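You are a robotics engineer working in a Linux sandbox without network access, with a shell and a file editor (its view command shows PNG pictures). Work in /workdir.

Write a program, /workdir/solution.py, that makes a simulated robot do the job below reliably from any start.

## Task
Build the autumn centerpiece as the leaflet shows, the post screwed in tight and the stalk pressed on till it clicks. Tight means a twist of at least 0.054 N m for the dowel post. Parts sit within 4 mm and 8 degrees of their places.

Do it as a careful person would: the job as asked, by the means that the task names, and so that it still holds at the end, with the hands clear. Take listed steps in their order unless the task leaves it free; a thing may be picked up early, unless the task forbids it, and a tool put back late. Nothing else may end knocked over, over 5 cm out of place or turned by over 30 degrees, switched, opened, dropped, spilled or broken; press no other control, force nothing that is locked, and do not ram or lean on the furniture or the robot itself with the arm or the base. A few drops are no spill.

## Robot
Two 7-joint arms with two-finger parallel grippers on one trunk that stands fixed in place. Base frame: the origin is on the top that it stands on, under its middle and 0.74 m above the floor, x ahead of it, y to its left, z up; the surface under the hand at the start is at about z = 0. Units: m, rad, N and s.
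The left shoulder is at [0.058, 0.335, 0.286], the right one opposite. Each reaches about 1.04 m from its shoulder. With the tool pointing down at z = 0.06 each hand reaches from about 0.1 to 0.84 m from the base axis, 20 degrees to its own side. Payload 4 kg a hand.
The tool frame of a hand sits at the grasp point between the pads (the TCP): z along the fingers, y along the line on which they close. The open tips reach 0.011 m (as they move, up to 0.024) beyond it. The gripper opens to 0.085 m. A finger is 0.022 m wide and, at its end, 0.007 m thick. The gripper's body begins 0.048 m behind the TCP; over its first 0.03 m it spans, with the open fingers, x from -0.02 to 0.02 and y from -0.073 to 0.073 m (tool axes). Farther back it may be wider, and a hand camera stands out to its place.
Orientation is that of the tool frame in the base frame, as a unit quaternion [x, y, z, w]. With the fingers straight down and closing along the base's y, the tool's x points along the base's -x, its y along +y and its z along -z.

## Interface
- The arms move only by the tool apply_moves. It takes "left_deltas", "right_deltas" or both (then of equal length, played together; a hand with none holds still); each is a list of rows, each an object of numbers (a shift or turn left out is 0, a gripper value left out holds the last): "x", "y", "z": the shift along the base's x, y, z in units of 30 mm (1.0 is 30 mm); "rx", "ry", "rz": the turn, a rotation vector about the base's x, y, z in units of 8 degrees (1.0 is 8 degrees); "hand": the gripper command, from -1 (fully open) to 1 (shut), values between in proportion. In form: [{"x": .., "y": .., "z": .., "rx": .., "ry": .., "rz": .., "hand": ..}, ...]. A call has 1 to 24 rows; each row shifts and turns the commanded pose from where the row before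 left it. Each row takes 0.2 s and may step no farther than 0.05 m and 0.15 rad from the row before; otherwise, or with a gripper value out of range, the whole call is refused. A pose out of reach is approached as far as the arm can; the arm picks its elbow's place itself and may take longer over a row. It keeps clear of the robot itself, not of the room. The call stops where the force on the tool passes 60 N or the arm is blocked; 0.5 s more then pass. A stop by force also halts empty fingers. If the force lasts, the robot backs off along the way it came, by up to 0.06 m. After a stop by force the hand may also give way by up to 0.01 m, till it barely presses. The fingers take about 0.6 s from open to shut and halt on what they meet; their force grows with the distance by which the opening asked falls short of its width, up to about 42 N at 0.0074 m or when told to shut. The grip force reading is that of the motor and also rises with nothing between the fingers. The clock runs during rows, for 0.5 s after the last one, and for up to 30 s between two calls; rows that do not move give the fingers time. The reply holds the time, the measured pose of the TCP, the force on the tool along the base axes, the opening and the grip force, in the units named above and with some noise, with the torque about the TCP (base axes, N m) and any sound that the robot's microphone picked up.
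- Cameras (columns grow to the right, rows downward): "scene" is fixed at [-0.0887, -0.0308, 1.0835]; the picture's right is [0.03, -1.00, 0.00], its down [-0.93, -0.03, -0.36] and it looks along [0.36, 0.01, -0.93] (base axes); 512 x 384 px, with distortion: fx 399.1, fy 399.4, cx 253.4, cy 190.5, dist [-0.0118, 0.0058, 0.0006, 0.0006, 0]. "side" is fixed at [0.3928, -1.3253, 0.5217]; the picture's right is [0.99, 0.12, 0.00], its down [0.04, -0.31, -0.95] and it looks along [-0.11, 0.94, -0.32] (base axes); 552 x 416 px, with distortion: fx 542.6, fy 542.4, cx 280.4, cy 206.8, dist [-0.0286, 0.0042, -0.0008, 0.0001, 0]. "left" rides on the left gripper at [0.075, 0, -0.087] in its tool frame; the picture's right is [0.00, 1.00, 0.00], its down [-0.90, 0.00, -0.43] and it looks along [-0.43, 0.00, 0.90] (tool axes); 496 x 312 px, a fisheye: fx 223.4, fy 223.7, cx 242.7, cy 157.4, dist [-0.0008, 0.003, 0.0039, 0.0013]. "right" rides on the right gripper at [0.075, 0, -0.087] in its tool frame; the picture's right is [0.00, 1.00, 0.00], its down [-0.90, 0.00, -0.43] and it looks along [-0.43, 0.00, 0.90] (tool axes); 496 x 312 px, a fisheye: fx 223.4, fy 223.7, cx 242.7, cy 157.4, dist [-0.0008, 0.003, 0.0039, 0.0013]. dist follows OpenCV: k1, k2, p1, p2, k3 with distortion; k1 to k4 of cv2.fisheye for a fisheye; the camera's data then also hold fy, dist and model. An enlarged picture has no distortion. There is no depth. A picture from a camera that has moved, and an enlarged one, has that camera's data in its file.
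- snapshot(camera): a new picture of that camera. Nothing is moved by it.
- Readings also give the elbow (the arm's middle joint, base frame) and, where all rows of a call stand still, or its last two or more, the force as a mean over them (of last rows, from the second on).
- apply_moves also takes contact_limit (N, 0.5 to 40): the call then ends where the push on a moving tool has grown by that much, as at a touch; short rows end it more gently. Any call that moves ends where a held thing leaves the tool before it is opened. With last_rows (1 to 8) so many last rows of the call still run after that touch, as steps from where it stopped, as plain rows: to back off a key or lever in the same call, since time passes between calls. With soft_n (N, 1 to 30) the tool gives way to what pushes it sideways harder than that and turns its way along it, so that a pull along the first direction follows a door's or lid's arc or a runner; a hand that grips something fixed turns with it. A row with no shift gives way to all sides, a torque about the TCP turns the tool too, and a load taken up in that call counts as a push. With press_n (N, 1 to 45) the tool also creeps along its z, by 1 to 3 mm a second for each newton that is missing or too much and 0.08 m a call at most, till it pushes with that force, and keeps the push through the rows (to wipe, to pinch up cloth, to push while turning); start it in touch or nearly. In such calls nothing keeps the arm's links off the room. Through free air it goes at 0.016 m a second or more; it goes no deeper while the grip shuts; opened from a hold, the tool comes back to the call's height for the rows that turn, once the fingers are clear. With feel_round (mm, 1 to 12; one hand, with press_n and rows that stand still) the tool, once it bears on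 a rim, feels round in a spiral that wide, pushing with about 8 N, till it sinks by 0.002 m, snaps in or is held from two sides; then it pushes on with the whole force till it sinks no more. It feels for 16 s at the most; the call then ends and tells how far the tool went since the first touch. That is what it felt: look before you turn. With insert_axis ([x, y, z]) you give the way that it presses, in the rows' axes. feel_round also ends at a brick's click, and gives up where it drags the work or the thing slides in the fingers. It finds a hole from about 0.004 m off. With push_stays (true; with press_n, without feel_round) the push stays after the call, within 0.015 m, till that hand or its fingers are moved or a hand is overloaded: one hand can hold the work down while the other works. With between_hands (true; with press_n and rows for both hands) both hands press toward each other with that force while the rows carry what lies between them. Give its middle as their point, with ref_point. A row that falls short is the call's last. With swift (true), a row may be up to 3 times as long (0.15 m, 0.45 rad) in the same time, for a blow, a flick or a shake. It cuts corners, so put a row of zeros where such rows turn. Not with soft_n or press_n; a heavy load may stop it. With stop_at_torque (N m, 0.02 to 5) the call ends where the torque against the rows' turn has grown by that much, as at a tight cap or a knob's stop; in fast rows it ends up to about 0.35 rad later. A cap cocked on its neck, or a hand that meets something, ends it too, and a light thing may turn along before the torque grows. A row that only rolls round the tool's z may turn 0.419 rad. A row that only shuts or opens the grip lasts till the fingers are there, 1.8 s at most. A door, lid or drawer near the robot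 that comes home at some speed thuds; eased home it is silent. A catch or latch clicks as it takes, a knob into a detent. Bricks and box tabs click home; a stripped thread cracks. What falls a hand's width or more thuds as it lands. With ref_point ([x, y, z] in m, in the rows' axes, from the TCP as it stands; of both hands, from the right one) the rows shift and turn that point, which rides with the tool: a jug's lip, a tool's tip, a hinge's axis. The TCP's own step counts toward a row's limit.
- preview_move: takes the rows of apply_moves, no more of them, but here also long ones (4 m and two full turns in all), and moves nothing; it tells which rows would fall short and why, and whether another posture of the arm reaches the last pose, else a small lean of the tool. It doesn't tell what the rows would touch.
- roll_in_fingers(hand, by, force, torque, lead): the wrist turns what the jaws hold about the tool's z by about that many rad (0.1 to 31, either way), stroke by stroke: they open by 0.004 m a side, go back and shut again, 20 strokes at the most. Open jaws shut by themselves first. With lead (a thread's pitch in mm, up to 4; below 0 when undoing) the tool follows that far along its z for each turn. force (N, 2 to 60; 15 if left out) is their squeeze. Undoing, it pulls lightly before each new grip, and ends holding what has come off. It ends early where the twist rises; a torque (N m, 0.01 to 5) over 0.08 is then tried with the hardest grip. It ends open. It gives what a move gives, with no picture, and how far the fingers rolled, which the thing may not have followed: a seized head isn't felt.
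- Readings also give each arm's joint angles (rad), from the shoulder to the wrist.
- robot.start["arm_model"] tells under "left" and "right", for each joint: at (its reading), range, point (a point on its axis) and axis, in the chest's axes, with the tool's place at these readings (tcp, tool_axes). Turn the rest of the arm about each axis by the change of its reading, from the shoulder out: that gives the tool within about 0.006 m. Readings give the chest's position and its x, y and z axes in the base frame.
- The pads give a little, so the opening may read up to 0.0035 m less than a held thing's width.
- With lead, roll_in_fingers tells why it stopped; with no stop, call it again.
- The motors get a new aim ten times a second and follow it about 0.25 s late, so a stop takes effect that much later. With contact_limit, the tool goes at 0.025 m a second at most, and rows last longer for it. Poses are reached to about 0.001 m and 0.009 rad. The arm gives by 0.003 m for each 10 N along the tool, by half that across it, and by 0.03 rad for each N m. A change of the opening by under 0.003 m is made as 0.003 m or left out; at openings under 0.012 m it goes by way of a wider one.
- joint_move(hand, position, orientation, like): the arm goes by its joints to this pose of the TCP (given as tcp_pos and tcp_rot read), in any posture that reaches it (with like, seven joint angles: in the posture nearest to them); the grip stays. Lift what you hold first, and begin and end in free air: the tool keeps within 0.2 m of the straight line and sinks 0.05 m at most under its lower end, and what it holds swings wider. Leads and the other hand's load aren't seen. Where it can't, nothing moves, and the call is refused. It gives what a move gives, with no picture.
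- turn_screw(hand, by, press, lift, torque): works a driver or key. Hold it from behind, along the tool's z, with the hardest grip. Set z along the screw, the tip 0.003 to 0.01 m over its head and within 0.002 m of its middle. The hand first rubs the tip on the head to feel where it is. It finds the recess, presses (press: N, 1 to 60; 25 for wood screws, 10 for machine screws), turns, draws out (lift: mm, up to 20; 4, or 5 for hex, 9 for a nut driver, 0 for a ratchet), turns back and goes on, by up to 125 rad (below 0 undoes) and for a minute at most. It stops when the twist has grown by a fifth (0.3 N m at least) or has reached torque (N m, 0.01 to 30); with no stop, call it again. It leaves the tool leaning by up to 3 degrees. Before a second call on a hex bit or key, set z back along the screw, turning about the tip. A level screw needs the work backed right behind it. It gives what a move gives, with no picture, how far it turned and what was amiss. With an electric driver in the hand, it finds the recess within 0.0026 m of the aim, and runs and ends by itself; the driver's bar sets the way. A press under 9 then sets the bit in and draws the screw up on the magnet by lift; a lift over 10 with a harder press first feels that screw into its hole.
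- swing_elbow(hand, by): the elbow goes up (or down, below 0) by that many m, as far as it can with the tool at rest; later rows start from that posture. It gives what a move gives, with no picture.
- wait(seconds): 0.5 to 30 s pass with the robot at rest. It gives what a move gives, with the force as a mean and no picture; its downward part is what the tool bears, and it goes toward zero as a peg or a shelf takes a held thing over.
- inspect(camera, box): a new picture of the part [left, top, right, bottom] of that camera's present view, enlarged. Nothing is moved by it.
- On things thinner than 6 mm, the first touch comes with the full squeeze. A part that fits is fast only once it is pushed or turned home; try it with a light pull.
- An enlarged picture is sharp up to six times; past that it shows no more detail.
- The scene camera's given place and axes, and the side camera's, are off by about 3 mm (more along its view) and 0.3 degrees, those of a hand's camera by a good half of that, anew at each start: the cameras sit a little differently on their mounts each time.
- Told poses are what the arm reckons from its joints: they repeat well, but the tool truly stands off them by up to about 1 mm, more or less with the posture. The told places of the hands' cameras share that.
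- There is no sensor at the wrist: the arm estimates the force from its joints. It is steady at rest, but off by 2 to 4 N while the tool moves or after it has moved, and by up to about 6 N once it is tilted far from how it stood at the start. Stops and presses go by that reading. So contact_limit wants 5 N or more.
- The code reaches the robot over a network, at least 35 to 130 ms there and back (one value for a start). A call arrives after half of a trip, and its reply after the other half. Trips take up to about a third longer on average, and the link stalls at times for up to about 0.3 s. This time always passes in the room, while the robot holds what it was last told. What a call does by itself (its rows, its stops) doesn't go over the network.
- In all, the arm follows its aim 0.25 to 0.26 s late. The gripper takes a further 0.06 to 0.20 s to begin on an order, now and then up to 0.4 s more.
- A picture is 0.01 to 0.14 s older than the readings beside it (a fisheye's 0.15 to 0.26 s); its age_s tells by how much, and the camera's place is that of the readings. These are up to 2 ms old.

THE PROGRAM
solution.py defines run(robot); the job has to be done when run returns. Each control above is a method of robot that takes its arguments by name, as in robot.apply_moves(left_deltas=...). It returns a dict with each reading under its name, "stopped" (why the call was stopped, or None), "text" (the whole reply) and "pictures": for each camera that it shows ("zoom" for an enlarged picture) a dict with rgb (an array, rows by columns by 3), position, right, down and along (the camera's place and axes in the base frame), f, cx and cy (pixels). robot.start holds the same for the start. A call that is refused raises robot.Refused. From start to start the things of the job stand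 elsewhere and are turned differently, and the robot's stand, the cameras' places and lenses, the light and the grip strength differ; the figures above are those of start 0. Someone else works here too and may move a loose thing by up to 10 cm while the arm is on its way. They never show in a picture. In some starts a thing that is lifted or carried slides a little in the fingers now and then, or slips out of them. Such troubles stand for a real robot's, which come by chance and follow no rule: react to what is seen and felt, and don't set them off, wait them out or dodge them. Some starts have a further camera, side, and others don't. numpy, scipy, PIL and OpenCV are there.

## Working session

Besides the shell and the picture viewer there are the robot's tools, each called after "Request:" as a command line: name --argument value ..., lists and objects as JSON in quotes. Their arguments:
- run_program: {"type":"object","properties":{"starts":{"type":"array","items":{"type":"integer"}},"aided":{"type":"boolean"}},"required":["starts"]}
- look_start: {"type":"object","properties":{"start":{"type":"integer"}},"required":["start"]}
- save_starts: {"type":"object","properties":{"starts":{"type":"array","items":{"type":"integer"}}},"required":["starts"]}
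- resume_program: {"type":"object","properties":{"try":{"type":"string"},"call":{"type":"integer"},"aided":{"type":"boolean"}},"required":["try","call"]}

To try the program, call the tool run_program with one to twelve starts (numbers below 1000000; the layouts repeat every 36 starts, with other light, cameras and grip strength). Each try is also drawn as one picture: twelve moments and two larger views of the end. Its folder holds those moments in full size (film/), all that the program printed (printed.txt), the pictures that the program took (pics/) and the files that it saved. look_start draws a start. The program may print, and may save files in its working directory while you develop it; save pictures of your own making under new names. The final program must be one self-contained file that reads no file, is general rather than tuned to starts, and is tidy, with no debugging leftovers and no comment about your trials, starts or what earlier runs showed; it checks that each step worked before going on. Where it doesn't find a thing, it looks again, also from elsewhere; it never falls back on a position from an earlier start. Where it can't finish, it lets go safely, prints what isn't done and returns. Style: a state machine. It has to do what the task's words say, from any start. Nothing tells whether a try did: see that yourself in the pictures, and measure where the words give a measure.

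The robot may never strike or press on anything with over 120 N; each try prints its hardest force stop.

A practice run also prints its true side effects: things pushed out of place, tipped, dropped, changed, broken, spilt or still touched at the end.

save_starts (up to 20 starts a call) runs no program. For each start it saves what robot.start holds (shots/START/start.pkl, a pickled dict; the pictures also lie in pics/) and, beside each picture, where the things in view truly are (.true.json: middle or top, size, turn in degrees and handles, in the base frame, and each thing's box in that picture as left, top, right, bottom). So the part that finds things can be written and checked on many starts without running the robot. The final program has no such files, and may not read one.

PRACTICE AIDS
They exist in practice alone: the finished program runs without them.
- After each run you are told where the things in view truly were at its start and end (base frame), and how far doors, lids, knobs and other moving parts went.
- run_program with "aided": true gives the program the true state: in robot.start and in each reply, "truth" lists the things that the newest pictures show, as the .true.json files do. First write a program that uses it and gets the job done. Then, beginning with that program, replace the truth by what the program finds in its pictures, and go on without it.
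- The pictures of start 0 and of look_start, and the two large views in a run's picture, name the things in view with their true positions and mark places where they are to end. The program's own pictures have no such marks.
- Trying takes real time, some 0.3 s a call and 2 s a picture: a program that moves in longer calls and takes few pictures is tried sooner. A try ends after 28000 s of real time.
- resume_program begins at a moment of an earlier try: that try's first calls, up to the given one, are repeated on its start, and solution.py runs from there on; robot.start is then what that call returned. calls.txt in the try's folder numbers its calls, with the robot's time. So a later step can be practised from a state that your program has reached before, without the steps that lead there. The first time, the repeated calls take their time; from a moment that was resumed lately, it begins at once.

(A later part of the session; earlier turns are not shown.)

```bash
cd /workdir/dev; python3 t19.py 026,025 a 20 > /tmp/after.txt 2>&1; paste -d'\n' <(cut -c1-150 /tmp/before.txt) <(cut -d'|' -f2 /tmp/after.txt | sed 's/^/                                                      |/') | head -70
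```

```text
025_start17 66 lilac pumpkin prior 2.6 mm 0/180 | 2.24 1.1 mm 0/180 -> 2.24 1.1 mm 0/180
                                                      | 2.24 1.1 mm 0/180 -> 2.24 1.1 mm 0/180
025_start17 196 candle prior 4.9 mm 86/90 | 1.29 6.4 mm 90/90 -> 1.38 2.1 mm 90/90
                                                      | 1.29 6.4 mm 90/90 -> 1.38 2.1 mm 90/90
025_start17 202 candle prior 22.8 mm 82/117 | 1.02 20.2 mm 60/117 -> 1.53 1.7 mm 117/117
                                                      | 0.86 25.6 mm 63/117 -> 1.53 1.7 mm 117/117
025_start17 206 candle prior 20.2 mm 60/117 | 0.95 18.1 mm 62/117 -> 1.40 2.6 mm 117/117
                                                      | 0.95 18.1 mm 62/117 -> 1.40 2.6 mm 117/117
025_start17 210 candle prior 18.1 mm 62/117 | 1.22 7.7 mm 62/117 -> 1.42 1.9 mm 117/117
                                                      | 1.22 7.7 mm 62/117 -> 1.42 1.9 mm 117/117
025_start22 63 cream pumpkin prior 1.1 mm 0/180 | 1.64 1.3 mm 1/180 -> 1.65 1.3 mm 1/180
                                                      | 1.64 1.3 mm 1/180 -> 1.65 1.3 mm 1/180
025_start22 145 yellow dahlia prior 17.7 mm 68/180 | 1.37 29.0 mm 53/180 -> 1.39 28.3 mm 53/180
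                                                      | 1.64 2.0 mm 179/180 -> 1.64 1.9 mm 179/180
025_start22 151 yellow dahlia prior 22.5 mm 70/180 | 2.01 1.3 mm 179/180 -> 2.01 1.3 mm 179/180
                                                      | 2.00 1.3 mm 179/180 -> 2.01 1.3 mm 179/180
025_start22 157 yellow dahlia prior 9.1 mm 70/69 | 1.96 1.1 mm 66/69 -> 1.96 1.1 mm 66/69
                                                      | 1.96 1.1 mm 66/69 -> 1.96 1.1 mm 66/69
025_start22 206 candle prior 21.4 mm 81/65 | 1.53 1.7 mm 64/65 -> 1.53 1.7 mm 64/65
                                                      | 1.53 1.9 mm 64/65 -> 1.53 1.9 mm 64/65
025_start23 88 cream pumpkin prior 2.3 mm 0/180 | 1.90 0.9 mm 0/180 -> 1.90 0.9 mm 0/180
                                                      | 1.90 0.9 mm 0/180 -> 1.90 0.9 mm 0/180
025_start23 173 red dahlia prior 3.7 mm 70/69 | 2.31 1.5 mm 69/69 -> 2.32 1.6 mm 69/69
                                                      | 2.31 1.5 mm 69/69 -> 2.32 1.6 mm 69/69
025_start36 71 cream pumpkin prior 1.1 mm 29/27 | 1.76 0.1 mm 27/27 -> 1.76 0.1 mm 27/27
                                                      | 1.76 0.1 mm 27/27 -> 1.76 0.1 mm 27/27
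025_start36 158 pink dahlia prior 2.3 mm 70/69 | 2.20 1.8 mm 70/69 -> 2.20 1.8 mm 70/69
                                                      | 2.20 1.8 mm 70/69 -> 2.20 1.8 mm 70/69
025_start37 69 lilac pumpkin prior 2.5 mm 61/56 | 2.10 1.5 mm 57/56 -> 2.10 1.5 mm 57/56
                                                      | 2.10 1.5 mm 57/56 -> 2.10 1.5 mm 57/56
025_start38 162 red dahlia prior 13.3 mm 75/180 | 2.00 2.0 mm 180/180 -> 2.03 2.1 mm 179/180
                                                      | 2.03 2.1 mm 179/180 -> 2.03 2.1 mm 179/180
025_start38 165 red dahlia prior 19.4 mm 65/180 | 1.88 3.1 mm 178/180 -> 1.88 3.2 mm 178/180
                                                      | 1.88 3.2 mm 178/180 -> 1.88 3.2 mm 178/180
025_start38 171 red dahlia prior 1.6 mm 70/70 | 2.26 1.2 mm 70/70 -> 2.26 1.3 mm 70/70
                                                      | 2.26 1.2 mm 70/70 -> 2.26 1.3 mm 70/70
025_start41 155 pink dahlia prior 17.7 mm 71/180 | 1.54 24.6 mm 73/180 -> 1.55 26.2 mm 69/180
                                                      | 1.88 2.2 mm 179/180 -> 1.88 2.2 mm 179/180
025_start41 158 pink dahlia prior 8.0 mm 25/180 | 1.63 7.0 mm 180/180 -> 1.98 2.1 mm 179/180
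                                                      | 1.98 2.1 mm 179/180 -> 1.98 2.1 mm 179/180
025_start41 164 pink dahlia prior 24.8 mm 135/180 | 1.88 1.5 mm 180/180 -> 1.88 1.5 mm 180/180
                                                      | 1.88 1.4 mm 179/180 -> 1.88 1.4 mm 179/180
025_start41 170 pink dahlia prior 6.0 mm 70/70 | 2.21 1.7 mm 70/70 -> 2.21 1.7 mm 70/70
                                                      | 2.21 1.7 mm 70/70 -> 2.21 1.7 mm 70/70
025_start43 63 cream pumpkin prior 3.0 mm 27/28 | 2.00 1.2 mm 28/28 -> 2.00 1.2 mm 28/28
                                                      | 2.00 1.2 mm 28/28 -> 2.00 1.2 mm 28/28
025_start43 69 cream pumpkin prior 4.3 mm 0/180 | 2.02 1.1 mm 0/180 -> 2.02 1.1 mm 0/180
                                                      | 2.02 1.1 mm 0/180 -> 2.02 1.1 mm 0/180
025_start43 188 pink dahlia prior 13.7 mm 77/31 | 2.20 0.8 mm 30/31 -> 2.21 0.9 mm 31/31
                                                      | 2.20 0.8 mm 30/31 -> 2.21 0.9 mm 31/31
025_start44 71 lilac pumpkin prior 2.7 mm 1/180 | 2.22 1.6 mm 0/180 -> 2.22 1.6 mm 0/180
                                                      | 2.22 1.6 mm 0/180 -> 2.22 1.6 mm 0/180
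025_start44 179 pink dahlia prior 35.2 mm 0/31 | 2.25 1.4 mm 31/31 -> 2.26 1.0 mm 30/31
                                                      | 2.25 1.4 mm 31/31 -> 2.26 1.0 mm 30/31
/025_start9 33 orange pumpkin prior 0.7 mm 30/30 | 1.97 0.8 mm 30/30 -> 1.97 0.8 mm 30/30
                                                      | 1.97 0.8 mm 29/30 -> 1.97 0.8 mm 30/30
026_start44 33 red dahlia prior 19.6 mm 71/180 | 1.70 5.9 mm 179/180 -> 1.94 1.9 mm 179/180
                                                      | 1.93 1.9 mm 179/180 -> 1.94 1.9 mm 179/180
026_start44 39 red dahlia prior 21.7 mm 135/180 | 1.32 28.6 mm 76/180 -> 1.58 20.9 mm 82/180
                                                      | 1.97 2.3 mm 179/180 -> 1.97 2.3 mm 179/180
026_start44 81 red dahlia prior 21.8 mm 51/180 | 1.35 9.6 mm 179/180 -> 1.90 1.7 mm 179/180
                                                      | 1.90 1.8 mm 179/180 -> 1.90 1.7 mm 179/180
026_start44 87 red dahlia prior 18.6 mm 135/180 | 1.98 2.3 mm 180/180 -> 1.98 2.2 mm 179/180
                                                      | 1.98 2.3 mm 179/180 -> 1.98 2.2 mm 179/180
026_start44 93 red dahlia prior 6.4 mm 70/69 | 2.26 1.7 mm 69/69 -> 2.26 1.7 mm 69/69
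                                                      | 2.26 1.7 mm 69/69 -> 2.26 1.7 mm 69/69
```

```bash
cd /workdir; cat src/a_geo.py src/c0_colours.py src/d1_room.py
```

```text
"""Builds the autumn centerpiece of the leaflet with a two-armed robot.

Lengths are metres in the base frame; tables of dimensions are written in millimetres.
"""
from dataclasses import dataclass, field, replace
from functools import cached_property, lru_cache

import cv2
import numpy as np
from scipy import ndimage
from scipy.optimize import linear_sum_assignment
from scipy.spatial.transform import Rotation

MM = 0.001
DEG = np.pi / 180
UP = np.array([0.0, 0.0, 1.0])


# ---------------------------------------------------------------- geometry

def unit(v):
    v = np.asarray(v, float)
    return v / np.maximum(np.linalg.norm(v, axis=-1, keepdims=True), 1e-12)


def wrap(angle):
    return (angle + np.pi) % (2 * np.pi) - np.pi


def spin(rotation_vector):
    return Rotation.from_rotvec(rotation_vector).as_matrix()


def rotvec(matrix):
    return Rotation.from_matrix(matrix).as_rotvec()


def heading(angle):
    return np.stack([np.cos(angle), np.sin(angle), np.zeros_like(angle)], -1)


def leaning(axis):
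    """The smallest turn that takes the vertical to this axis."""
    side = np.cross(UP, axis)
    if np.linalg.norm(side) < 1e-9:
        side = np.array([1.0, 0.0, 0.0])
    return spin(unit(side) * np.arccos(np.clip(axis[2], -1, 1)))


def tool_axes(yaw, tilt=0.0):
    """Fingers down. A tilt above 0 swings them toward the azimuth yaw, which lowers the camera."""
    return spin(np.multiply.outer(yaw, UP)) @ spin([0, -tilt, 0]) @ np.diag([-1.0, 1.0, -1.0])


def yaw_of(axes):
    return np.arctan2(-axes[..., 0, 1], axes[..., 1, 1])


class Pose:
    """A place and three axes (as columns)."""

    def __init__(self, p, axes=np.eye(3)):
        self.p, self.axes = np.array(p, float), np.array(axes, float)

    @property
    def axis(self):
        return self.axes[:, 2]

    def out(self, local):
        return self.p + np.asarray(local) @ self.axes.T

    def into(self, point):
        return (np.asarray(point) - self.p) @ self.axes

    def __matmul__(self, other):
        return Pose(self.out(other.p), self.axes @ other.axes)

    def inverse(self):
        return Pose(-self.p @ self.axes, self.axes.T)

    def shifted(self, by):
        return Pose(self.p + by, self.axes)

    def raised(self, by):
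        return self.shifted(by * UP)

    def toward(self, other, share):
        turn = spin(share * rotvec(other.axes @ self.axes.T))
        return Pose(self.p + share * (other.p - self.p), turn @ self.axes)


class Trouble(Exception):
    """A step did not work."""


# ---------------------------------------------------------------- colours

# Swatches: the colour, its log weight, and the middle and spread of warmth, tint, lightness and roughness.
SWATCHES = [
    ('other',   5.3, ( 0.50,  0.03, 5.32, -4.22), (0.13, 0.039, 0.14, 0.31)),
    ('other',   6.4, (-0.08, -0.01, 4.12, -3.58), (0.14, 0.072, 0.33, 0.57)),
    ('other',   9.0, ( 0.64,  0.03, 5.21, -3.31), (0.06, 0.027, 0.17, 0.61)),
    ('other',   8.2, (-0.19, -0.04, 4.71, -3.43), (0.05, 0.014, 0.20, 0.55)),
    ('other',   9.6, (-0.19, -0.03, 4.63, -4.06), (0.07, 0.018, 0.17, 0.22)),
    ('other',   8.3, ( 0.65,  0.06, 4.88, -3.75), (0.09, 0.027, 0.24, 0.45)),
    ('other',  11.6, ( 0.66,  0.04, 5.14, -4.30), (0.07, 0.021, 0.18, 0.27)),
    ('other',   4.0, ( 0.64,  0.08, 4.77, -3.12), (0.20, 0.072, 0.43, 0.60)),
    ('other',  11.0, (-0.20, -0.04, 4.85, -4.27), (0.05, 0.014, 0.15, 0.16)),
    ('paper',   5.4, ( 0.18,  0.02, 4.90, -3.29), (0.07, 0.028, 0.31, 0.70)),
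    ('paper',   8.7, ( 0.16,  0.01, 5.40, -4.30), (0.04, 0.011, 0.15, 0.18)),
    ('pale',    8.9, ( 0.43, -0.04, 5.37, -4.24), (0.06, 0.026, 0.13, 0.24)),
    ('pale',    4.1, ( 0.64, -0.04, 4.92, -2.68), (0.16, 0.044, 0.52, 0.60)),
    ('pale',    8.9, ( 0.57, -0.01, 5.02, -3.85), (0.07, 0.024, 0.23, 0.75)),
    ('walnut',  6.1, ( 0.35,  0.12, 4.74, -4.03), (0.09, 0.018, 0.22, 0.29)),
    ('walnut',  5.4, ( 0.42,  0.12, 4.33, -3.28), (0.19, 0.027, 0.37, 0.73)),
    ('green',   3.1, ( 0.59, -0.46, 3.64, -2.25), (0.15, 0.175, 0.39, 0.55)),
    ('green',   6.3, ( 0.34, -0.41, 4.78, -3.28), (0.10, 0.120, 0.19, 0.76)),
    ('coral',   4.8, ( 0.80,  0.54, 4.82, -3.20), (0.18, 0.091, 0.39, 0.75)),
    ('orange',  7.1, ( 1.56, -0.08, 4.90, -3.36), (0.15, 0.065, 0.19, 0.74)),
    ('orange',  7.3, ( 0.89,  0.07, 5.35, -3.37), (0.13, 0.049, 0.14, 0.77)),
    ('orange',  2.2, ( 0.97,  0.39, 4.58, -2.75), (0.29, 0.171, 0.35, 0.67)),
    ('lilac',   6.7, (-0.06,  0.41, 4.90, -2.90), (0.08, 0.061, 0.30, 0.68)),
    ('lilac',   4.8, ( 0.18,  0.38, 4.13, -2.67), (0.13, 0.111, 0.25, 0.59)),
    ('cream',   5.7, ( 0.42, -0.03, 4.82, -2.84), (0.14, 0.032, 0.33, 0.55)),
    ('cream',   6.2, ( 0.26, -0.02, 5.41, -2.87), (0.05, 0.015, 0.21, 0.70)),
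    ('olive',   6.3, ( 0.54, -0.10, 3.87, -2.51), (0.12, 0.040, 0.28, 0.67)),
    ('olive',   0.7, ( 0.60, -0.01, 3.44, -1.92), (0.13, 0.113, 0.60, 0.51)),
    ('olive',   9.2, ( 0.41, -0.07, 4.51, -3.04), (0.10, 0.026, 0.18, 0.56)),
    ('scales',  6.4, ( 0.41,  0.08, 4.07, -1.68), (0.08, 0.022, 0.32, 0.46)),
    ('scales',  2.9, ( 0.47,  0.11, 3.68, -1.02), (0.16, 0.076, 0.35, 0.49)),
    ('brass',   1.8, ( 1.83, -0.53, 4.65, -2.87), (0.11, 0.081, 0.07, 0.36)),
    ('brass',   4.1, ( 1.37, -0.25, 4.59, -2.52), (0.14, 0.064, 0.24, 0.64)),
    ('brass',   1.2, ( 0.62, -0.17, 5.26, -2.57), (0.25, 0.126, 0.49, 0.62)),
    ('brass',   0.0, ( 1.21,  0.29, 3.64, -1.96), (0.28, 0.144, 0.39, 0.65)),
    ('red',     4.8, ( 0.69,  0.73, 4.07, -2.30), (0.07, 0.062, 0.28, 0.52)),
    ('red',     4.5, ( 0.82,  0.78, 4.50, -2.60), (0.15, 0.060, 0.35, 0.60)),
    ('red',     1.6, ( 0.60,  0.44, 4.20, -1.75), (0.22, 0.225, 0.43, 0.47)),
    ('yellow',  1.1, ( 0.80, -0.04, 3.81, -1.65), (0.17, 0.163, 0.71, 0.43)),
    ('yellow',  3.9, ( 1.17, -0.35, 4.35, -2.01), (0.12, 0.071, 0.27, 0.62)),
    ('pink',    4.2, ( 0.40,  0.84, 4.24, -1.96), (0.12, 0.236, 0.36, 0.59)),
]


def colour_shares(looks):
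    """For each colour, a map of the chance that a pixel has it."""
    names, weights, middles, spreads = (np.array(column) for column in zip(*SWATCHES))
    terms = np.hstack([middles, np.full_like(middles, -0.5)]) / np.tile(spreads, 2) ** 2
    fits = terms.astype(np.float32) @ np.dstack([looks, looks ** 2]).reshape(-1, 8).T
    fits += (weights - 0.5 * ((middles / spreads) ** 2).sum(1))[:, None].astype(np.float32)
    fits = np.exp(np.maximum(fits - fits.max(0), -30))
    fits /= fits.sum(0)
    return {name: fits[names == name].sum(0).reshape(looks.shape[:2]) for name in set(names)}


# ---------------------------------------------------------------- room for the hand

def fingertip(width):
    """How far the fingertips reach beyond the TCP at an opening."""
    return (24.3 - 57.15 * (1 - np.cos(np.arcsin((width / MM / 2 - 5) / 57.15)))) * MM


def bar(start, end, radius):
    """Balls (x, y, z, radius) along a line."""
    count = int(np.linalg.norm(np.subtract(end, start)) / max(radius, 7)) + 2
    return np.c_[np.linspace(start, end, count), np.full(count, radius)]


@lru_cache(64)
def hand_balls(width, tips_only=False):
    """The gripper with its camera and wrist as balls in the tool frame."""
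    y, z = width / MM / 2, fingertip(width) / MM
    knuckle = (55 + 0.18 * y, -63 - 0.56 * y)
    half = [bar((-11, y, z), (11, y, z), 0), bar((-11, y + 7, z), (11, y + 7, z), 0)]
    if tips_only:
        return np.vstack(half + [tip * [1, -1, 1, 1] for tip in half]) * MM
    for x in (-11, 0, 11):
        half += [bar((x, y, z), (x, y, z - 38), 0), bar((x, y + 12.5, z - 6), (x, y + 12.5, z - 40), 0),
                 bar((x * 0.64, y + 7, z - 43), (x * 0.64, y + 25, z - 50), 7),
                 bar((x * 0.64, y + 25, z - 50), (x * 0.64, *knuckle), 7),
                 bar((x * 1.23, y + 7, z - 43), (x * 1.23, 12.7, -77), 6)]
    half += [bar((0, *knuckle), (0, 30, -90), 12)]
    across = [(0, -60, 8, 12), (0, -78, 22, 20), (-10, -98, 14, 20), (10, -98, 14, 20),   # palm
              (-48, -88, 12, 5), (-37, -88, 12, 5), (-48, -101, 12, 5), (-48, -114, 12, 5),
              (68, -95, 18, 4), (77, -91, 18, 4), (85, -88, 18, 4), (90, -96, 18, 4),     # camera
              (94, -104, 18, 4), (72, -106, 18, 6), (60, -113, 12, 4), (49, -118, 12, 4), (40, -124, 12, 4),
              (47, -152, 36, 10), (67, -152, 36, 10)]
    half += [bar((x, 0, z), (x, reach, z), radius) for x, z, reach, radius in across]
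    rim = [(32 * np.cos(a), 32 * np.sin(a), -108, 6) for a in np.linspace(0, np.pi, 13)]
    half = np.vstack(half + [rim])
    wrist = bar((0, 0, -140), (0, 0, -310), 42)
    return np.vstack([half, half[half[:, 1] > 0] * [1, -1, 1, 1], wrist]) * MM


def part_balls(part):
    """A part as balls, in the frame that its pose is given in."""
    kind = part.kind
    if kind.flat:
        reach = kind.radius - kind.width / 4
        local = [(x, y, kind.height / 2, 0.006) for x in np.linspace(-reach, reach, 5)
                 for y in (-kind.width / 2, kind.width / 2)]
    else:
        heights = np.linspace(0, kind.height, 8)
        local = [(0, 0, z, kind.radius_at(z)) for z in heights]
    local = np.array(local)
    return np.c_[part.pose.out(local[:, :3]), local[:, 3]]


def prism(middle, top, radius=0.0, half=(0.0, 0.0), yaw=0.0):
    """An upright obstacle: a rectangle grown by a radius, solid from its top down."""
    return [middle[0], middle[1], yaw, half[0], half[1], radius, top]


def part_prisms(part):
    kind, pose = part.kind, part.pose
    lean = np.hypot(*pose.axis[:2])
    if kind.flat:
        along = pose.axes[:, 0]
        return [prism(pose.p, part.middle[2] + kind.height / 2 + lean * kind.radius, kind.width / 2,
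                      (kind.radius - kind.width / 2, 0), np.arctan2(along[1], along[0]))]
    if lean < 0.1:
        z, r, _ = kind.profile.T
        z = z if pose.axis[2] > 0 else kind.height - z
        foot = part.middle[2] - kind.height / 2
        return [prism(part.middle, foot + z[r >= share * kind.radius].max() + gap, share * kind.radius)
                for share, gap in ((1.0, 0.004), (0.7, 0.002), (0.3, 0.0))]
    edges = np.linspace(0, kind.height, 5)
    prisms = []
    for low, high in zip(edges, edges[1:]):
        radius = kind.radius_at(np.linspace(low, high, 9)).max()
        middle, flat = pose.out([0, 0, (low + high) / 2]), radius * abs(pose.axis[2])
        top = middle[2] + radius * lean + (high - low) / 2 * abs(pose.axis[2])
        prisms.append(prism(middle, top, flat, ((high - low) / 2 * lean, radius - flat),
                            np.arctan2(pose.axis[1], pose.axis[0])))
    return prisms


def placed_balls(balls, places, axes):
    """Balls of the tool frame at many poses: (pose, ball, 3) and their radii."""
    return places[:, None] + np.einsum('nij,kj->nki', axes, balls[:, :3]), balls[:, 3]


def beside(points, obstacle):
    """Level distance of points from a prism's side."""
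    x, y, yaw, half_x, half_y, radius, _ = obstacle
    dx, dy = points[..., 0] - x, points[..., 1] - y
    along = abs(dx * np.cos(yaw) + dy * np.sin(yaw)) - half_x
    across = abs(dy * np.cos(yaw) - dx * np.sin(yaw)) - half_y
    inside = np.minimum(np.maximum(along, across), 0)
    return np.hypot(np.maximum(along, 0), np.maximum(across, 0)) + inside - radius


def clearances(points, radii, prisms):
    """(pose, prism): the gap between the balls of each pose and each prism."""
    gaps = np.full((len(points), len(prisms)), 0.05)
    lowest = (points[..., 2] - radii).min(0)
    for i, obstacle in enumerate(prisms):
        low = lowest < obstacle[-1] + 0.03
        if low.any():
            side, above = beside(points[:, low], obstacle), points[:, low, 2] - obstacle[-1]
            gap = np.hypot(np.maximum(side, 0), np.maximum(above, 0)) + np.minimum(np.maximum(side, above), 0)
            gaps[:, i] = np.minimum((gap - radii[low]).min(1), 0.05)
    return gaps


# What the trays carry, from their middles.
TRAY_BLOCKS = {
    'left': [(95, 0, POST_BLOCK), (95, 72, CANDLE_BLOCK), (-3, 72, PEG_BLOCK), (-95, 72, PEG_BLOCK), (-5, -39, RISER)],
    'right': [(95, -50, CANDLE_BLOCK), (92, 45, PEG_BLOCK), (-98, 0, PEG_BLOCK), (-98, -75, PEG_BLOCK), (-3, 59, RISER)]}
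LEAFLET_SLOPE = 1.8
SHEET = Pose([0, 0, 0], spin([0, -np.arctan(LEAFLET_SLOPE), 0]) @ spin(-np.pi / 2 * UP)) @ Pose([0, LEAFLET.width / 2, 0])


@dataclass
class Room:
    """What the hands have to keep clear of."""
    trays: dict = field(default_factory=dict)     # side: pose of its middle
    plank: Pose = None
    leaflet: Pose = None                          # of the middle of its front edge
    loose: list = field(default_factory=list)
    built: list = field(default_factory=list)
    mirages: list = field(default_factory=list)   # sightings that a closer look did not bear out

    @property
    def shelf_y(self):
        """Of the edge of the shelf on the left wall."""
        return self.trays['left'].p[1] + 0.31

    def parking(self, arm):
        """Where an idle hand waits: out on its own side, high above the table."""
        return Pose([0.33, self.trays[arm.side].p[1] + 0.15 * arm.sign, 0.27], tool_axes(arm.sign * 90 * DEG))

    def boards(self):
        return [Part(TRAY, tray) for tray in self.trays.values()] + [Part(PLANK, self.plank)] * (self.plank is not None)

    def blocks(self):
        return [Part(kind, tray @ Pose([x * MM, y * MM, TRAY.height]))
                for side, tray in self.trays.items() for x, y, kind in TRAY_BLOCKS[side]]

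    def furniture(self):
        prisms = [prism((0, 0), 0, 5.0), prism((0, 0), 0.09, 0.055), prism((0.04, 0), 0.11, 0, (0.04, 0.033)),
                  prism((0.059, 0.335), 0.28, 0.05), prism((0.059, -0.335), 0.28, 0.05)]
        for part in self.boards() + self.blocks():
            half = part.kind.outline.max(0)
            corner = half[1] - part.kind.outline[0, 1]
            top = part.pose.p[2] + part.kind.height
            prisms.append(prism(part.pose.p, top, corner, half - corner, yaw_of(part.pose.axes)))
        if 'left' in self.trays:
            x, y, _ = self.trays['left'].p
            prisms.append(prism((x + 0.095, y + 0.27), 0.115, 0.02, (0.165, 0.105)))      # basket
            prisms.append(prism((x + 0.48, 0), 1.0, 0, (0.1, 2.0)))                        # wall
        if self.leaflet is not None:
            steps = np.array([0, 4, 9, 17, 27, 40, 55, 73, 93, 116, 145]) * MM
            prisms += [prism(self.leaflet.out([0.1 + front, 0, 0]), 0.003 + LEAFLET_SLOPE * back, 0,
                             (0.1, LEAFLET.radius + 0.002), yaw_of(self.leaflet.axes))
                       for front, back in zip(steps, steps[1:])]
        return prisms

    def obstacles(self, without=None):
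        prisms = self.furniture()
        for part in self.loose + self.built:
            if part is not without:
                prisms += part_prisms(part)
        return np.array(prisms)

    def floor(self, points):
        """The height of the table, tray, riser or plank at one point or many."""
        heights = [part.kind.height * (abs(part.pose.into(points)[..., :2]) < part.kind.outline.max(0)).all(-1)
                   for part in self.boards()]
        heights += [riser.p[2] * (np.linalg.norm((points - riser.p)[..., :2], axis=-1) < 0.015)
                    for riser in self.risers()]
        return np.max(heights, axis=0)

    def gap_under(self, part):
        """How far a part floats over the floor, or sinks into it. The boards' edges aren't known exactly."""
        points = part.pose.out(part.kind.skin)
        floors = np.array([self.floor(points + nudge) for nudge in 0.004 * heading(np.arange(4) * np.pi / 2)])
        return max((points[:, 2] - floors.max(0)).min(), (floors.min(0) - points[:, 2]).max(), 0.0)

    def risers(self):
        """The poses in which a leaf lies on a tray's riser."""
        return [block.pose @ Pose(RISER.height * UP, spin(np.pi / 2 * UP))
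                for block in self.blocks() if block.kind is RISER]

    def sockets(self, kind):
        """The poses in which a long part stands in a tray's block, or the post loose in the plank."""
        block_kind = {POST: POST_BLOCK, CANDLE: CANDLE_BLOCK}.get(kind)
        poses = [block.pose for block in self.blocks() if block.kind is block_kind]
        return poses + [self.plank @ Pose(np.r_[HOLES['post'][:2], 24] * MM)] * (kind is POST)

    def hidden(self, eye, point):
        """Whether tall furniture stands between the eye and a point, or over it."""
        line = np.linspace(point, eye, 40)
        return any(((beside(line, obstacle) < 0) & (line[:, 2] < obstacle[-1])).any()
                   for obstacle in self.furniture() if obstacle[-1] > PLANK.height + 0.002)

    def blockers(self, kind, point):
        """What may hide a part of a kind at a point; a loose part at the very point is taken for the same thing."""
        loose = [part for part in self.loose if np.linalg.norm(part.pose.out(part.kind.bulk) - point) > 0.022]
        return [part for part in self.blocks() + [Part(PLANK, self.plank)] + self.built + loose
                if part.kind is not kind and np.linalg.norm(part.middle - point) < part.kind.size + kind.size + 0.06]

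    def in_view(self, part, picture):
        """The share of a part that a picture should show."""
        eye, body = picture.camera.p, part.pose.out(part.kind.body)
        shown = picture.shows(body)
        for other in self.blockers(part.kind, part.pose.out(part.kind.bulk)):
            shown &= ~other.covers(eye, body)
        return shown.mean() * (not self.hidden(eye, part.middle))

    def move_plank(self, pose):
        """The plank has shifted, and with it what is built on it."""
        pose = Pose([*pose.p[:2], 0], spin(yaw_of(pose.axes) * UP))
        for part in self.built:
            part.pose = pose @ self.plank.inverse() @ part.pose
        self.plank = pose

    def rise(self, balls, places, axes, margin):
        """For each pose, how far the balls must rise (or may sink, below 0) to pass over everything by a margin."""
        points, radii = placed_balls(balls, places, axes)
        rise = np.full(len(points), -1.0)
        for obstacle in self.obstacles():
            if obstacle[-1] < 0.27:
                near = beside(points, obstacle) < radii + margin
                rise = np.maximum(rise, np.where(near, obstacle[-1] + margin + radii - points[..., 2], -1).max(1))
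        return rise
```

```bash
cd /workdir; cat src/e_arm.py
```

```text
# ---------------------------------------------------------------- the arms

OPEN = 0.085
TOUCH, PUSH, FIRM = 8, 13, 18      # N: what ends a move that should be free, and one that seats a part
UPPER_ARM, FOREARM, WRIST = 0.4208, 0.3144, 0.3095


def camera_pose(data):
    axes = np.array([data['right'], data['down'], data['along']]).T
    return Pose(data['position'], Rotation.from_matrix(axes).as_matrix())


def rows_between(start, poses):
    rows = []
    for pose in poses:
        step = np.r_[(pose.p - start.p) / 0.03, rotvec(pose.axes @ start.axes.T) / (8 * DEG)]
        rows.append(dict(zip(('x', 'y', 'z', 'rx', 'ry', 'rz'), map(float, step))))
        start = pose
    return rows


def straight(start, end, step=0.045):
    count = max(np.linalg.norm(end.p - start.p) / step,
                np.linalg.norm(rotvec(end.axes @ start.axes.T)) / 0.14, 1)
    count = int(np.ceil(count))
    return [start.toward(end, (i + 1) / count) for i in range(count)]


def off_mast(points):
    """Level distance from the mast that carries the scene camera."""
    return np.hypot(points[..., 0] - 0.014 + 0.25 * points[..., 2], points[..., 1])


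class Posture:
    """An arm with its elbow up, at one pose or many.

    Its values: the wrist's azimuth, elevation and distance from the shoulder, and the wrist's roll, bend and twist.
    """

    def __init__(self, arm, values):
        self.arm, self.values = arm, values
        self.azimuth, self.elevation, self.distance, self.roll, self.bend, self.twist = values.T

    @classmethod
    def of(cls, arm, places, axes):
        x, y, z = (places - WRIST * axes[..., 2] - arm.shoulder).T
        wrist = [np.arctan2(y, x), np.arctan2(z, np.hypot(x, y)), np.sqrt(x * x + y * y + z * z)]
        hand = cls(arm, np.array(2 * wrist).T).forearm().swapaxes(-1, -2) @ axes
        turn = np.arctan2(hand[..., 2, 1], -hand[..., 2, 0])
        return cls(arm, np.array(wrist + [np.arctan2(hand[..., 1, 2], hand[..., 0, 2]),
                                          np.arccos(np.clip(hand[..., 2, 2], -1, 1)), wrap(np.pi + arm.sign * turn)]).T)

    def angle_of(self, link, other):
        """Between a link of the arm and the line from the shoulder to the wrist."""
        return np.arccos(np.clip((link ** 2 + self.distance ** 2 - other ** 2) / (2 * link * self.distance), -1, 1))

    def forearm(self):
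        pitch = np.pi / 2 - self.elevation + self.angle_of(FOREARM, UPPER_ARM)
        return Rotation.from_euler('ZY', np.array([self.azimuth, pitch]).T).as_matrix()

    def point(self, distance, elevation):
        direction = heading(self.azimuth).T * np.cos(elevation) + np.multiply.outer(UP, np.sin(elevation))
        return self.arm.shoulder + (distance * direction).T

    def elbow(self):
        return self.point(UPPER_ARM, self.elevation + self.angle_of(UPPER_ARM, FOREARM))

    def tool(self):
        hand = np.array([self.roll, self.bend, self.arm.sign * (self.twist - np.pi)]).T
        axes = self.forearm() @ Rotation.from_euler('ZYZ', hand).as_matrix()
        return self.point(self.distance, self.elevation) + WRIST * axes[..., 2], axes

    def joints(self):
        upper, lower = self.angle_of(UPPER_ARM, FOREARM), self.angle_of(FOREARM, UPPER_ARM)
        return np.array([-self.arm.sign * self.azimuth, np.pi / 2 - self.elevation - upper, 0.0, upper + lower,
                         self.arm.sign * self.roll, self.bend, self.twist])

    def margin(self, room):
        """How far it is from a joint's limit, the shelf, the camera's mast and the idle arm; 1 is at ease."""
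        elbow, wrist, (place, axes) = self.elbow(), self.point(self.distance, self.elevation), self.tool()
        limb = np.concatenate([np.linspace(place - 0.045 * axes[..., 2], wrist, 5), [(2 * wrist + elbow) / 3]])
        gaps = [off_mast(limb).min(0) - 0.082, off_mast(elbow) - 0.115]
        gaps += [np.linalg.norm((limb - pole)[..., :2], axis=-1).min(0) - 0.12
                 for pole in (self.arm.other.shoulder, room.parking(self.arm.other).p)]
        outermost = np.maximum(elbow[..., 1], wrist[..., 1])
        return np.min([(self.distance - 0.262) / 0.04, (0.715 - self.distance) / 0.04,
                       (self.distance * np.cos(self.elevation) - 0.1) / 0.05, (2.6 - abs(self.azimuth)) / 0.2,
                       (2.4 - abs(self.roll)) / 0.4, (1.98 - self.bend) / 0.15, (self.bend - 0.25) / 0.2,
                       (2.87 - abs(self.twist)) / 0.25, (room.shelf_y - 0.04 - outermost) / 0.04,
                       np.min(gaps, 0) / 0.04], axis=0)

    def strain(self, room):
        """A cost that grows toward those limits, and is infinite beyond them."""
        margin = self.margin(room)
        return np.where(margin > 0, np.exp(-2 * np.maximum(margin, 0)), np.inf)


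class Arm:
    """One arm: its readings, the pose last asked of it, and what it holds."""

    def __init__(self, robot, side):
        self.robot, self.side = robot, side
        self.sign = 1 if side == 'left' else -1
        self.shoulder = np.array([0.059, 0.335 * self.sign, 0.286])
        self.other = None
        self.load = None             # the held part, with its pose in the tool frame
        self.cast = 0.0              # of its camera's colours
        self.clicks = 0
        self.blocked = False         # whether it has failed to follow a route
        self.read(robot.start)
        self.aim = self.pose
        self.lens = robot.start['pictures'][side]
        self.mount = self.pose.inverse() @ camera_pose(self.lens)

    def read(self, reply):
        def reading(name):
            return np.array(reply[f'{self.side}_{name}'], float)
        self.pose = Pose(reading('tcp_pos'), Rotation.from_quat(reading('tcp_rot')).as_matrix())
        self.joints, self.elbow, self.force = reading('joint angles'), reading('elbow'), reading('wrist_force')
        self.width = float(reading('grip_width'))

    def call(self, control, **arguments):
        """Runs a control. After a stop, or a control that moves by itself, the aim is where the tool is."""
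        reply = getattr(self.robot, control)(**arguments)
        self.read(reply)
        self.other.read(reply)
        self.clicks += any(line.startswith('heard') and ('snap' in line or 'click' in line)
                           for line in reply['text'].splitlines())
        if reply['stopped'] or control != 'apply_moves':
            self.aim = self.pose
        return reply

    def play(self, poses, opening=None, **options):
        """Runs through the poses, one a row. Returns the last reply."""
        rows = rows_between(self.aim, poses)
        if opening is not None:
            rows[0]['hand'] = float(np.clip(1 - 2 * opening / OPEN, -1, 1))
        for first in range(0, len(rows), 24):
            self.aim = poses[min(first + 24, len(poses)) - 1]
            reply = self.call('apply_moves', **{f'{self.side}_deltas': rows[first:first + 24]}, **options)
            if reply['stopped']:
                break
        return reply

    def slide(self, target, step=0.045, **options):
        return self.play(straight(self.aim, target, step) + [target], **options)

    def set_fingers(self, opening):
        row = {'hand': float(np.clip(1 - 2 * opening / OPEN, -1, 1))}
        return self.call('apply_moves', **{f'{self.side}_deltas': [row]})

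    def picture(self, box, focus):
        data = self.robot.inspect(camera=self.side, box=[int(edge) for edge in box])['pictures']['zoom']
        tool = Pose(self.pose.p, camera_pose(data).axes @ self.mount.axes.T)
        return Picture(data, tool @ self.mount, tool, self.width, focus, self.load and self.held(), self.cast)

    def pixels(self, points):
        """Where points of the tool frame show in the fisheye picture."""
        seen = self.mount.into(points)
        angle = np.arctan2(np.linalg.norm(seen[..., :2], axis=-1, keepdims=True), seen[..., 2:])
        return [self.lens['cx'], self.lens['cy']] + self.lens['f'] * angle * unit(seen[..., :2])

    def would_see(self, pose, points):
        """Whether the camera sees the points past the fingers and their load, with the tool at a pose."""
        points, eye = pose.into(points), self.mount.p
        pixels = self.pixels(points)
        within = ((pixels > 15) & (pixels < np.array(self.lens['rgb'].shape[1::-1]) - 15)).all(-1)
        return within & ~behind_fingers(eye, points, self.width) & ~self.load.covers(eye, points)

    def look(self, point, reach):
        """An enlarged picture of what lies within reach of a point."""
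        point_in_hand = self.pose.into(point)
        half = np.clip(self.lens['f'] * np.arctan(reach / np.linalg.norm(point_in_hand - self.mount.p)), 42, 150)
        middle = np.clip(self.pixels(point_in_hand), half, np.array(self.lens['rgb'].shape[1::-1]) - half)
        return self.picture(np.r_[middle - half, middle + half], point)

    def look_wide(self):
        """Two enlarged pictures of the table beyond the fingers."""
        camera = self.pose @ self.mount
        sight = camera.axes @ [0, -0.3, 1]
        focus = camera.p + sight * (0.03 - camera.p[2]) / sight[2]
        x, y = self.lens['cx'], self.lens['cy']
        return [self.picture([left, y - 147, left + 170, y + 23], focus) for left in (x - 155, x - 15)]

    def calibrate(self):
        """Finds where the camera truly sits from where it sees the finger pads."""
        pictures = []
        for opening in (0.03, 0.06):
            self.set_fingers(opening)
            pictures.append(self.look(self.pose.out([0, 0, 0.003]), opening / 2 + 0.016))
        found = fit(lambda now, picture: pad_edges(picture.tool.shifted(now.p), picture.opening), (), Pose([0, 0, 0]),
                    self.pose.p, freedom((1.8, 1.3, 2.2), axes=self.pose.axes), pictures, effort=3)
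        if found.support > 0.6:
            self.mount = self.mount.shifted(-found.pose.p @ self.pose.axes)
        self.set_fingers(OPEN)

    def held(self):
        """The held part as it stands in the room."""
        return Part(self.load.kind, self.pose @ self.load.pose)

    def balls(self):
        hand = hand_balls(min(max(self.width, 0), OPEN))
        return hand if self.load is None else np.vstack([hand, part_balls(self.load)])

    def posture(self, places, axes):
        return Posture.of(self, places, axes)

    def route(self, start, end, room):
        """Straight up, across by the arm's joints and above everything, and straight down."""
        first, last = (self.posture(pose.p, pose.axes).values for pose in
                       (self.clear_of(room, start), self.clear_of(room, end)))
        if start is self.aim:
            first[5] = self.joints[6] + wrap(first[5] - self.joints[6])
        count = int(np.linalg.norm((last - first) / [0.07, 0.09, 0.035, 0.1, 0.1, 0.12])) + 2
        places, axes = Posture(self, np.linspace(first, last, count)).tool()
        needed = places[:, 2] + room.rise(self.balls(), places, axes, 0.022)
        needed = ndimage.maximum_filter1d(needed, 5, mode='nearest')
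        hill = np.minimum(np.maximum.accumulate(needed), np.maximum.accumulate(needed[::-1])[::-1])
        places[:, 2] = np.maximum(places[:, 2], hill)
        across = [Pose(*pair) for pair in zip(places, axes)]
        stops = [start, across[0], *across, across[-1], end, end]
        return [pose for pair in zip(stops, stops[1:]) for pose in straight(*pair)]

    def reaches(self, room, *ends):
        """Whether the arm can go from where it is to these poses, one after the other."""
        poses = [pose for pair in zip((self.aim, *ends), ends) for pose in self.route(*pair, room)]
        posture = self.posture(np.array([pose.p for pose in poses]), np.array([pose.axes for pose in poses]))
        margin = posture.margin(room)
        if margin.min() < min(-0.3, margin[0] - 0.1):
            return False
        picks = sorted(set(np.linspace(len(poses) - 1, 0, 24).round().astype(int)))
        rows = rows_between(self.aim, [poses[i] for i in picks])
        try:
            return 'fall short' not in self.robot.preview_move(**{f'{self.side}_deltas': rows})['text']
        except self.robot.Refused:
            return False

    def travel(self, end, room, opening=None):
        """Follows a route in short legs, and keeps the elbow up between them."""
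        if np.linalg.norm(self.aim.p - self.pose.p) > 0.003:
            self.aim = self.pose
        poses = self.route(self.aim, end, room)
        for leg in np.array_split(poses, (len(poses) + 13) // 14):
            if np.linalg.norm(self.elbow - self.posture(self.pose.p, self.pose.axes).elbow()) > 0.055:
                self.call('swing_elbow', hand=self.side, by=0.2)
            self.expect_at(leg[-1], self.play([*leg, leg[-1]], opening))

    def tangled(self):
        """Whether the arm has got far from the posture that its routes count on."""
        return self.blocked or abs(self.joints - self.posture(self.pose.p, self.pose.axes).joints()).max() > 1.3

    def unwind(self, pose):
        """Goes to a high pose by the joints, out of whatever posture the arm has got into."""
        self.blocked = False
        self.slide(self.pose.raised(max(pose.p[2] - self.pose.p[2], 0)))
        self.call('joint_move', hand=self.side, position=pose.p.tolist(),
                  orientation=Rotation.from_matrix(pose.axes).as_quat().tolist(),
                  like=self.posture(pose.p, pose.axes).joints().tolist())

    def go(self, end, step=0.02, **options):
        """A straight move that must get there."""
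        self.expect_at(end, self.slide(end, step, **options))

    def dock(self, target, gap, tip=(0, 0, 0)):
        """Comes to a gap above the target. Returns the aim that makes up for the arm's miss at a point of the tool."""
        self.go(target.raised(gap), contact_limit=TOUCH)
        return target.shifted(target.raised(gap).out(tip) - self.pose.out(tip))

    def clear_of(self, room, pose, margin=0.015):
        """The pose, raised as far as needed for the hand and its load to be above everything."""
        return pose.raised(max(room.rise(self.balls(), pose.p[None], pose.axes[None], margin)[0], 0))

    def expect_at(self, pose, reply):
        if reply['stopped']:
            raise Trouble(f"the {self.side} arm was stopped on its way: {reply['stopped']}")
        off = np.linalg.norm(self.pose.p - pose.p) + 0.1 * np.linalg.norm(rotvec(self.pose.axes @ pose.axes.T))
        if off > 0.008:
            self.aim, self.blocked = self.pose, True
            raise Trouble(f'the {self.side} arm fell short by {off:.3f} m')
```

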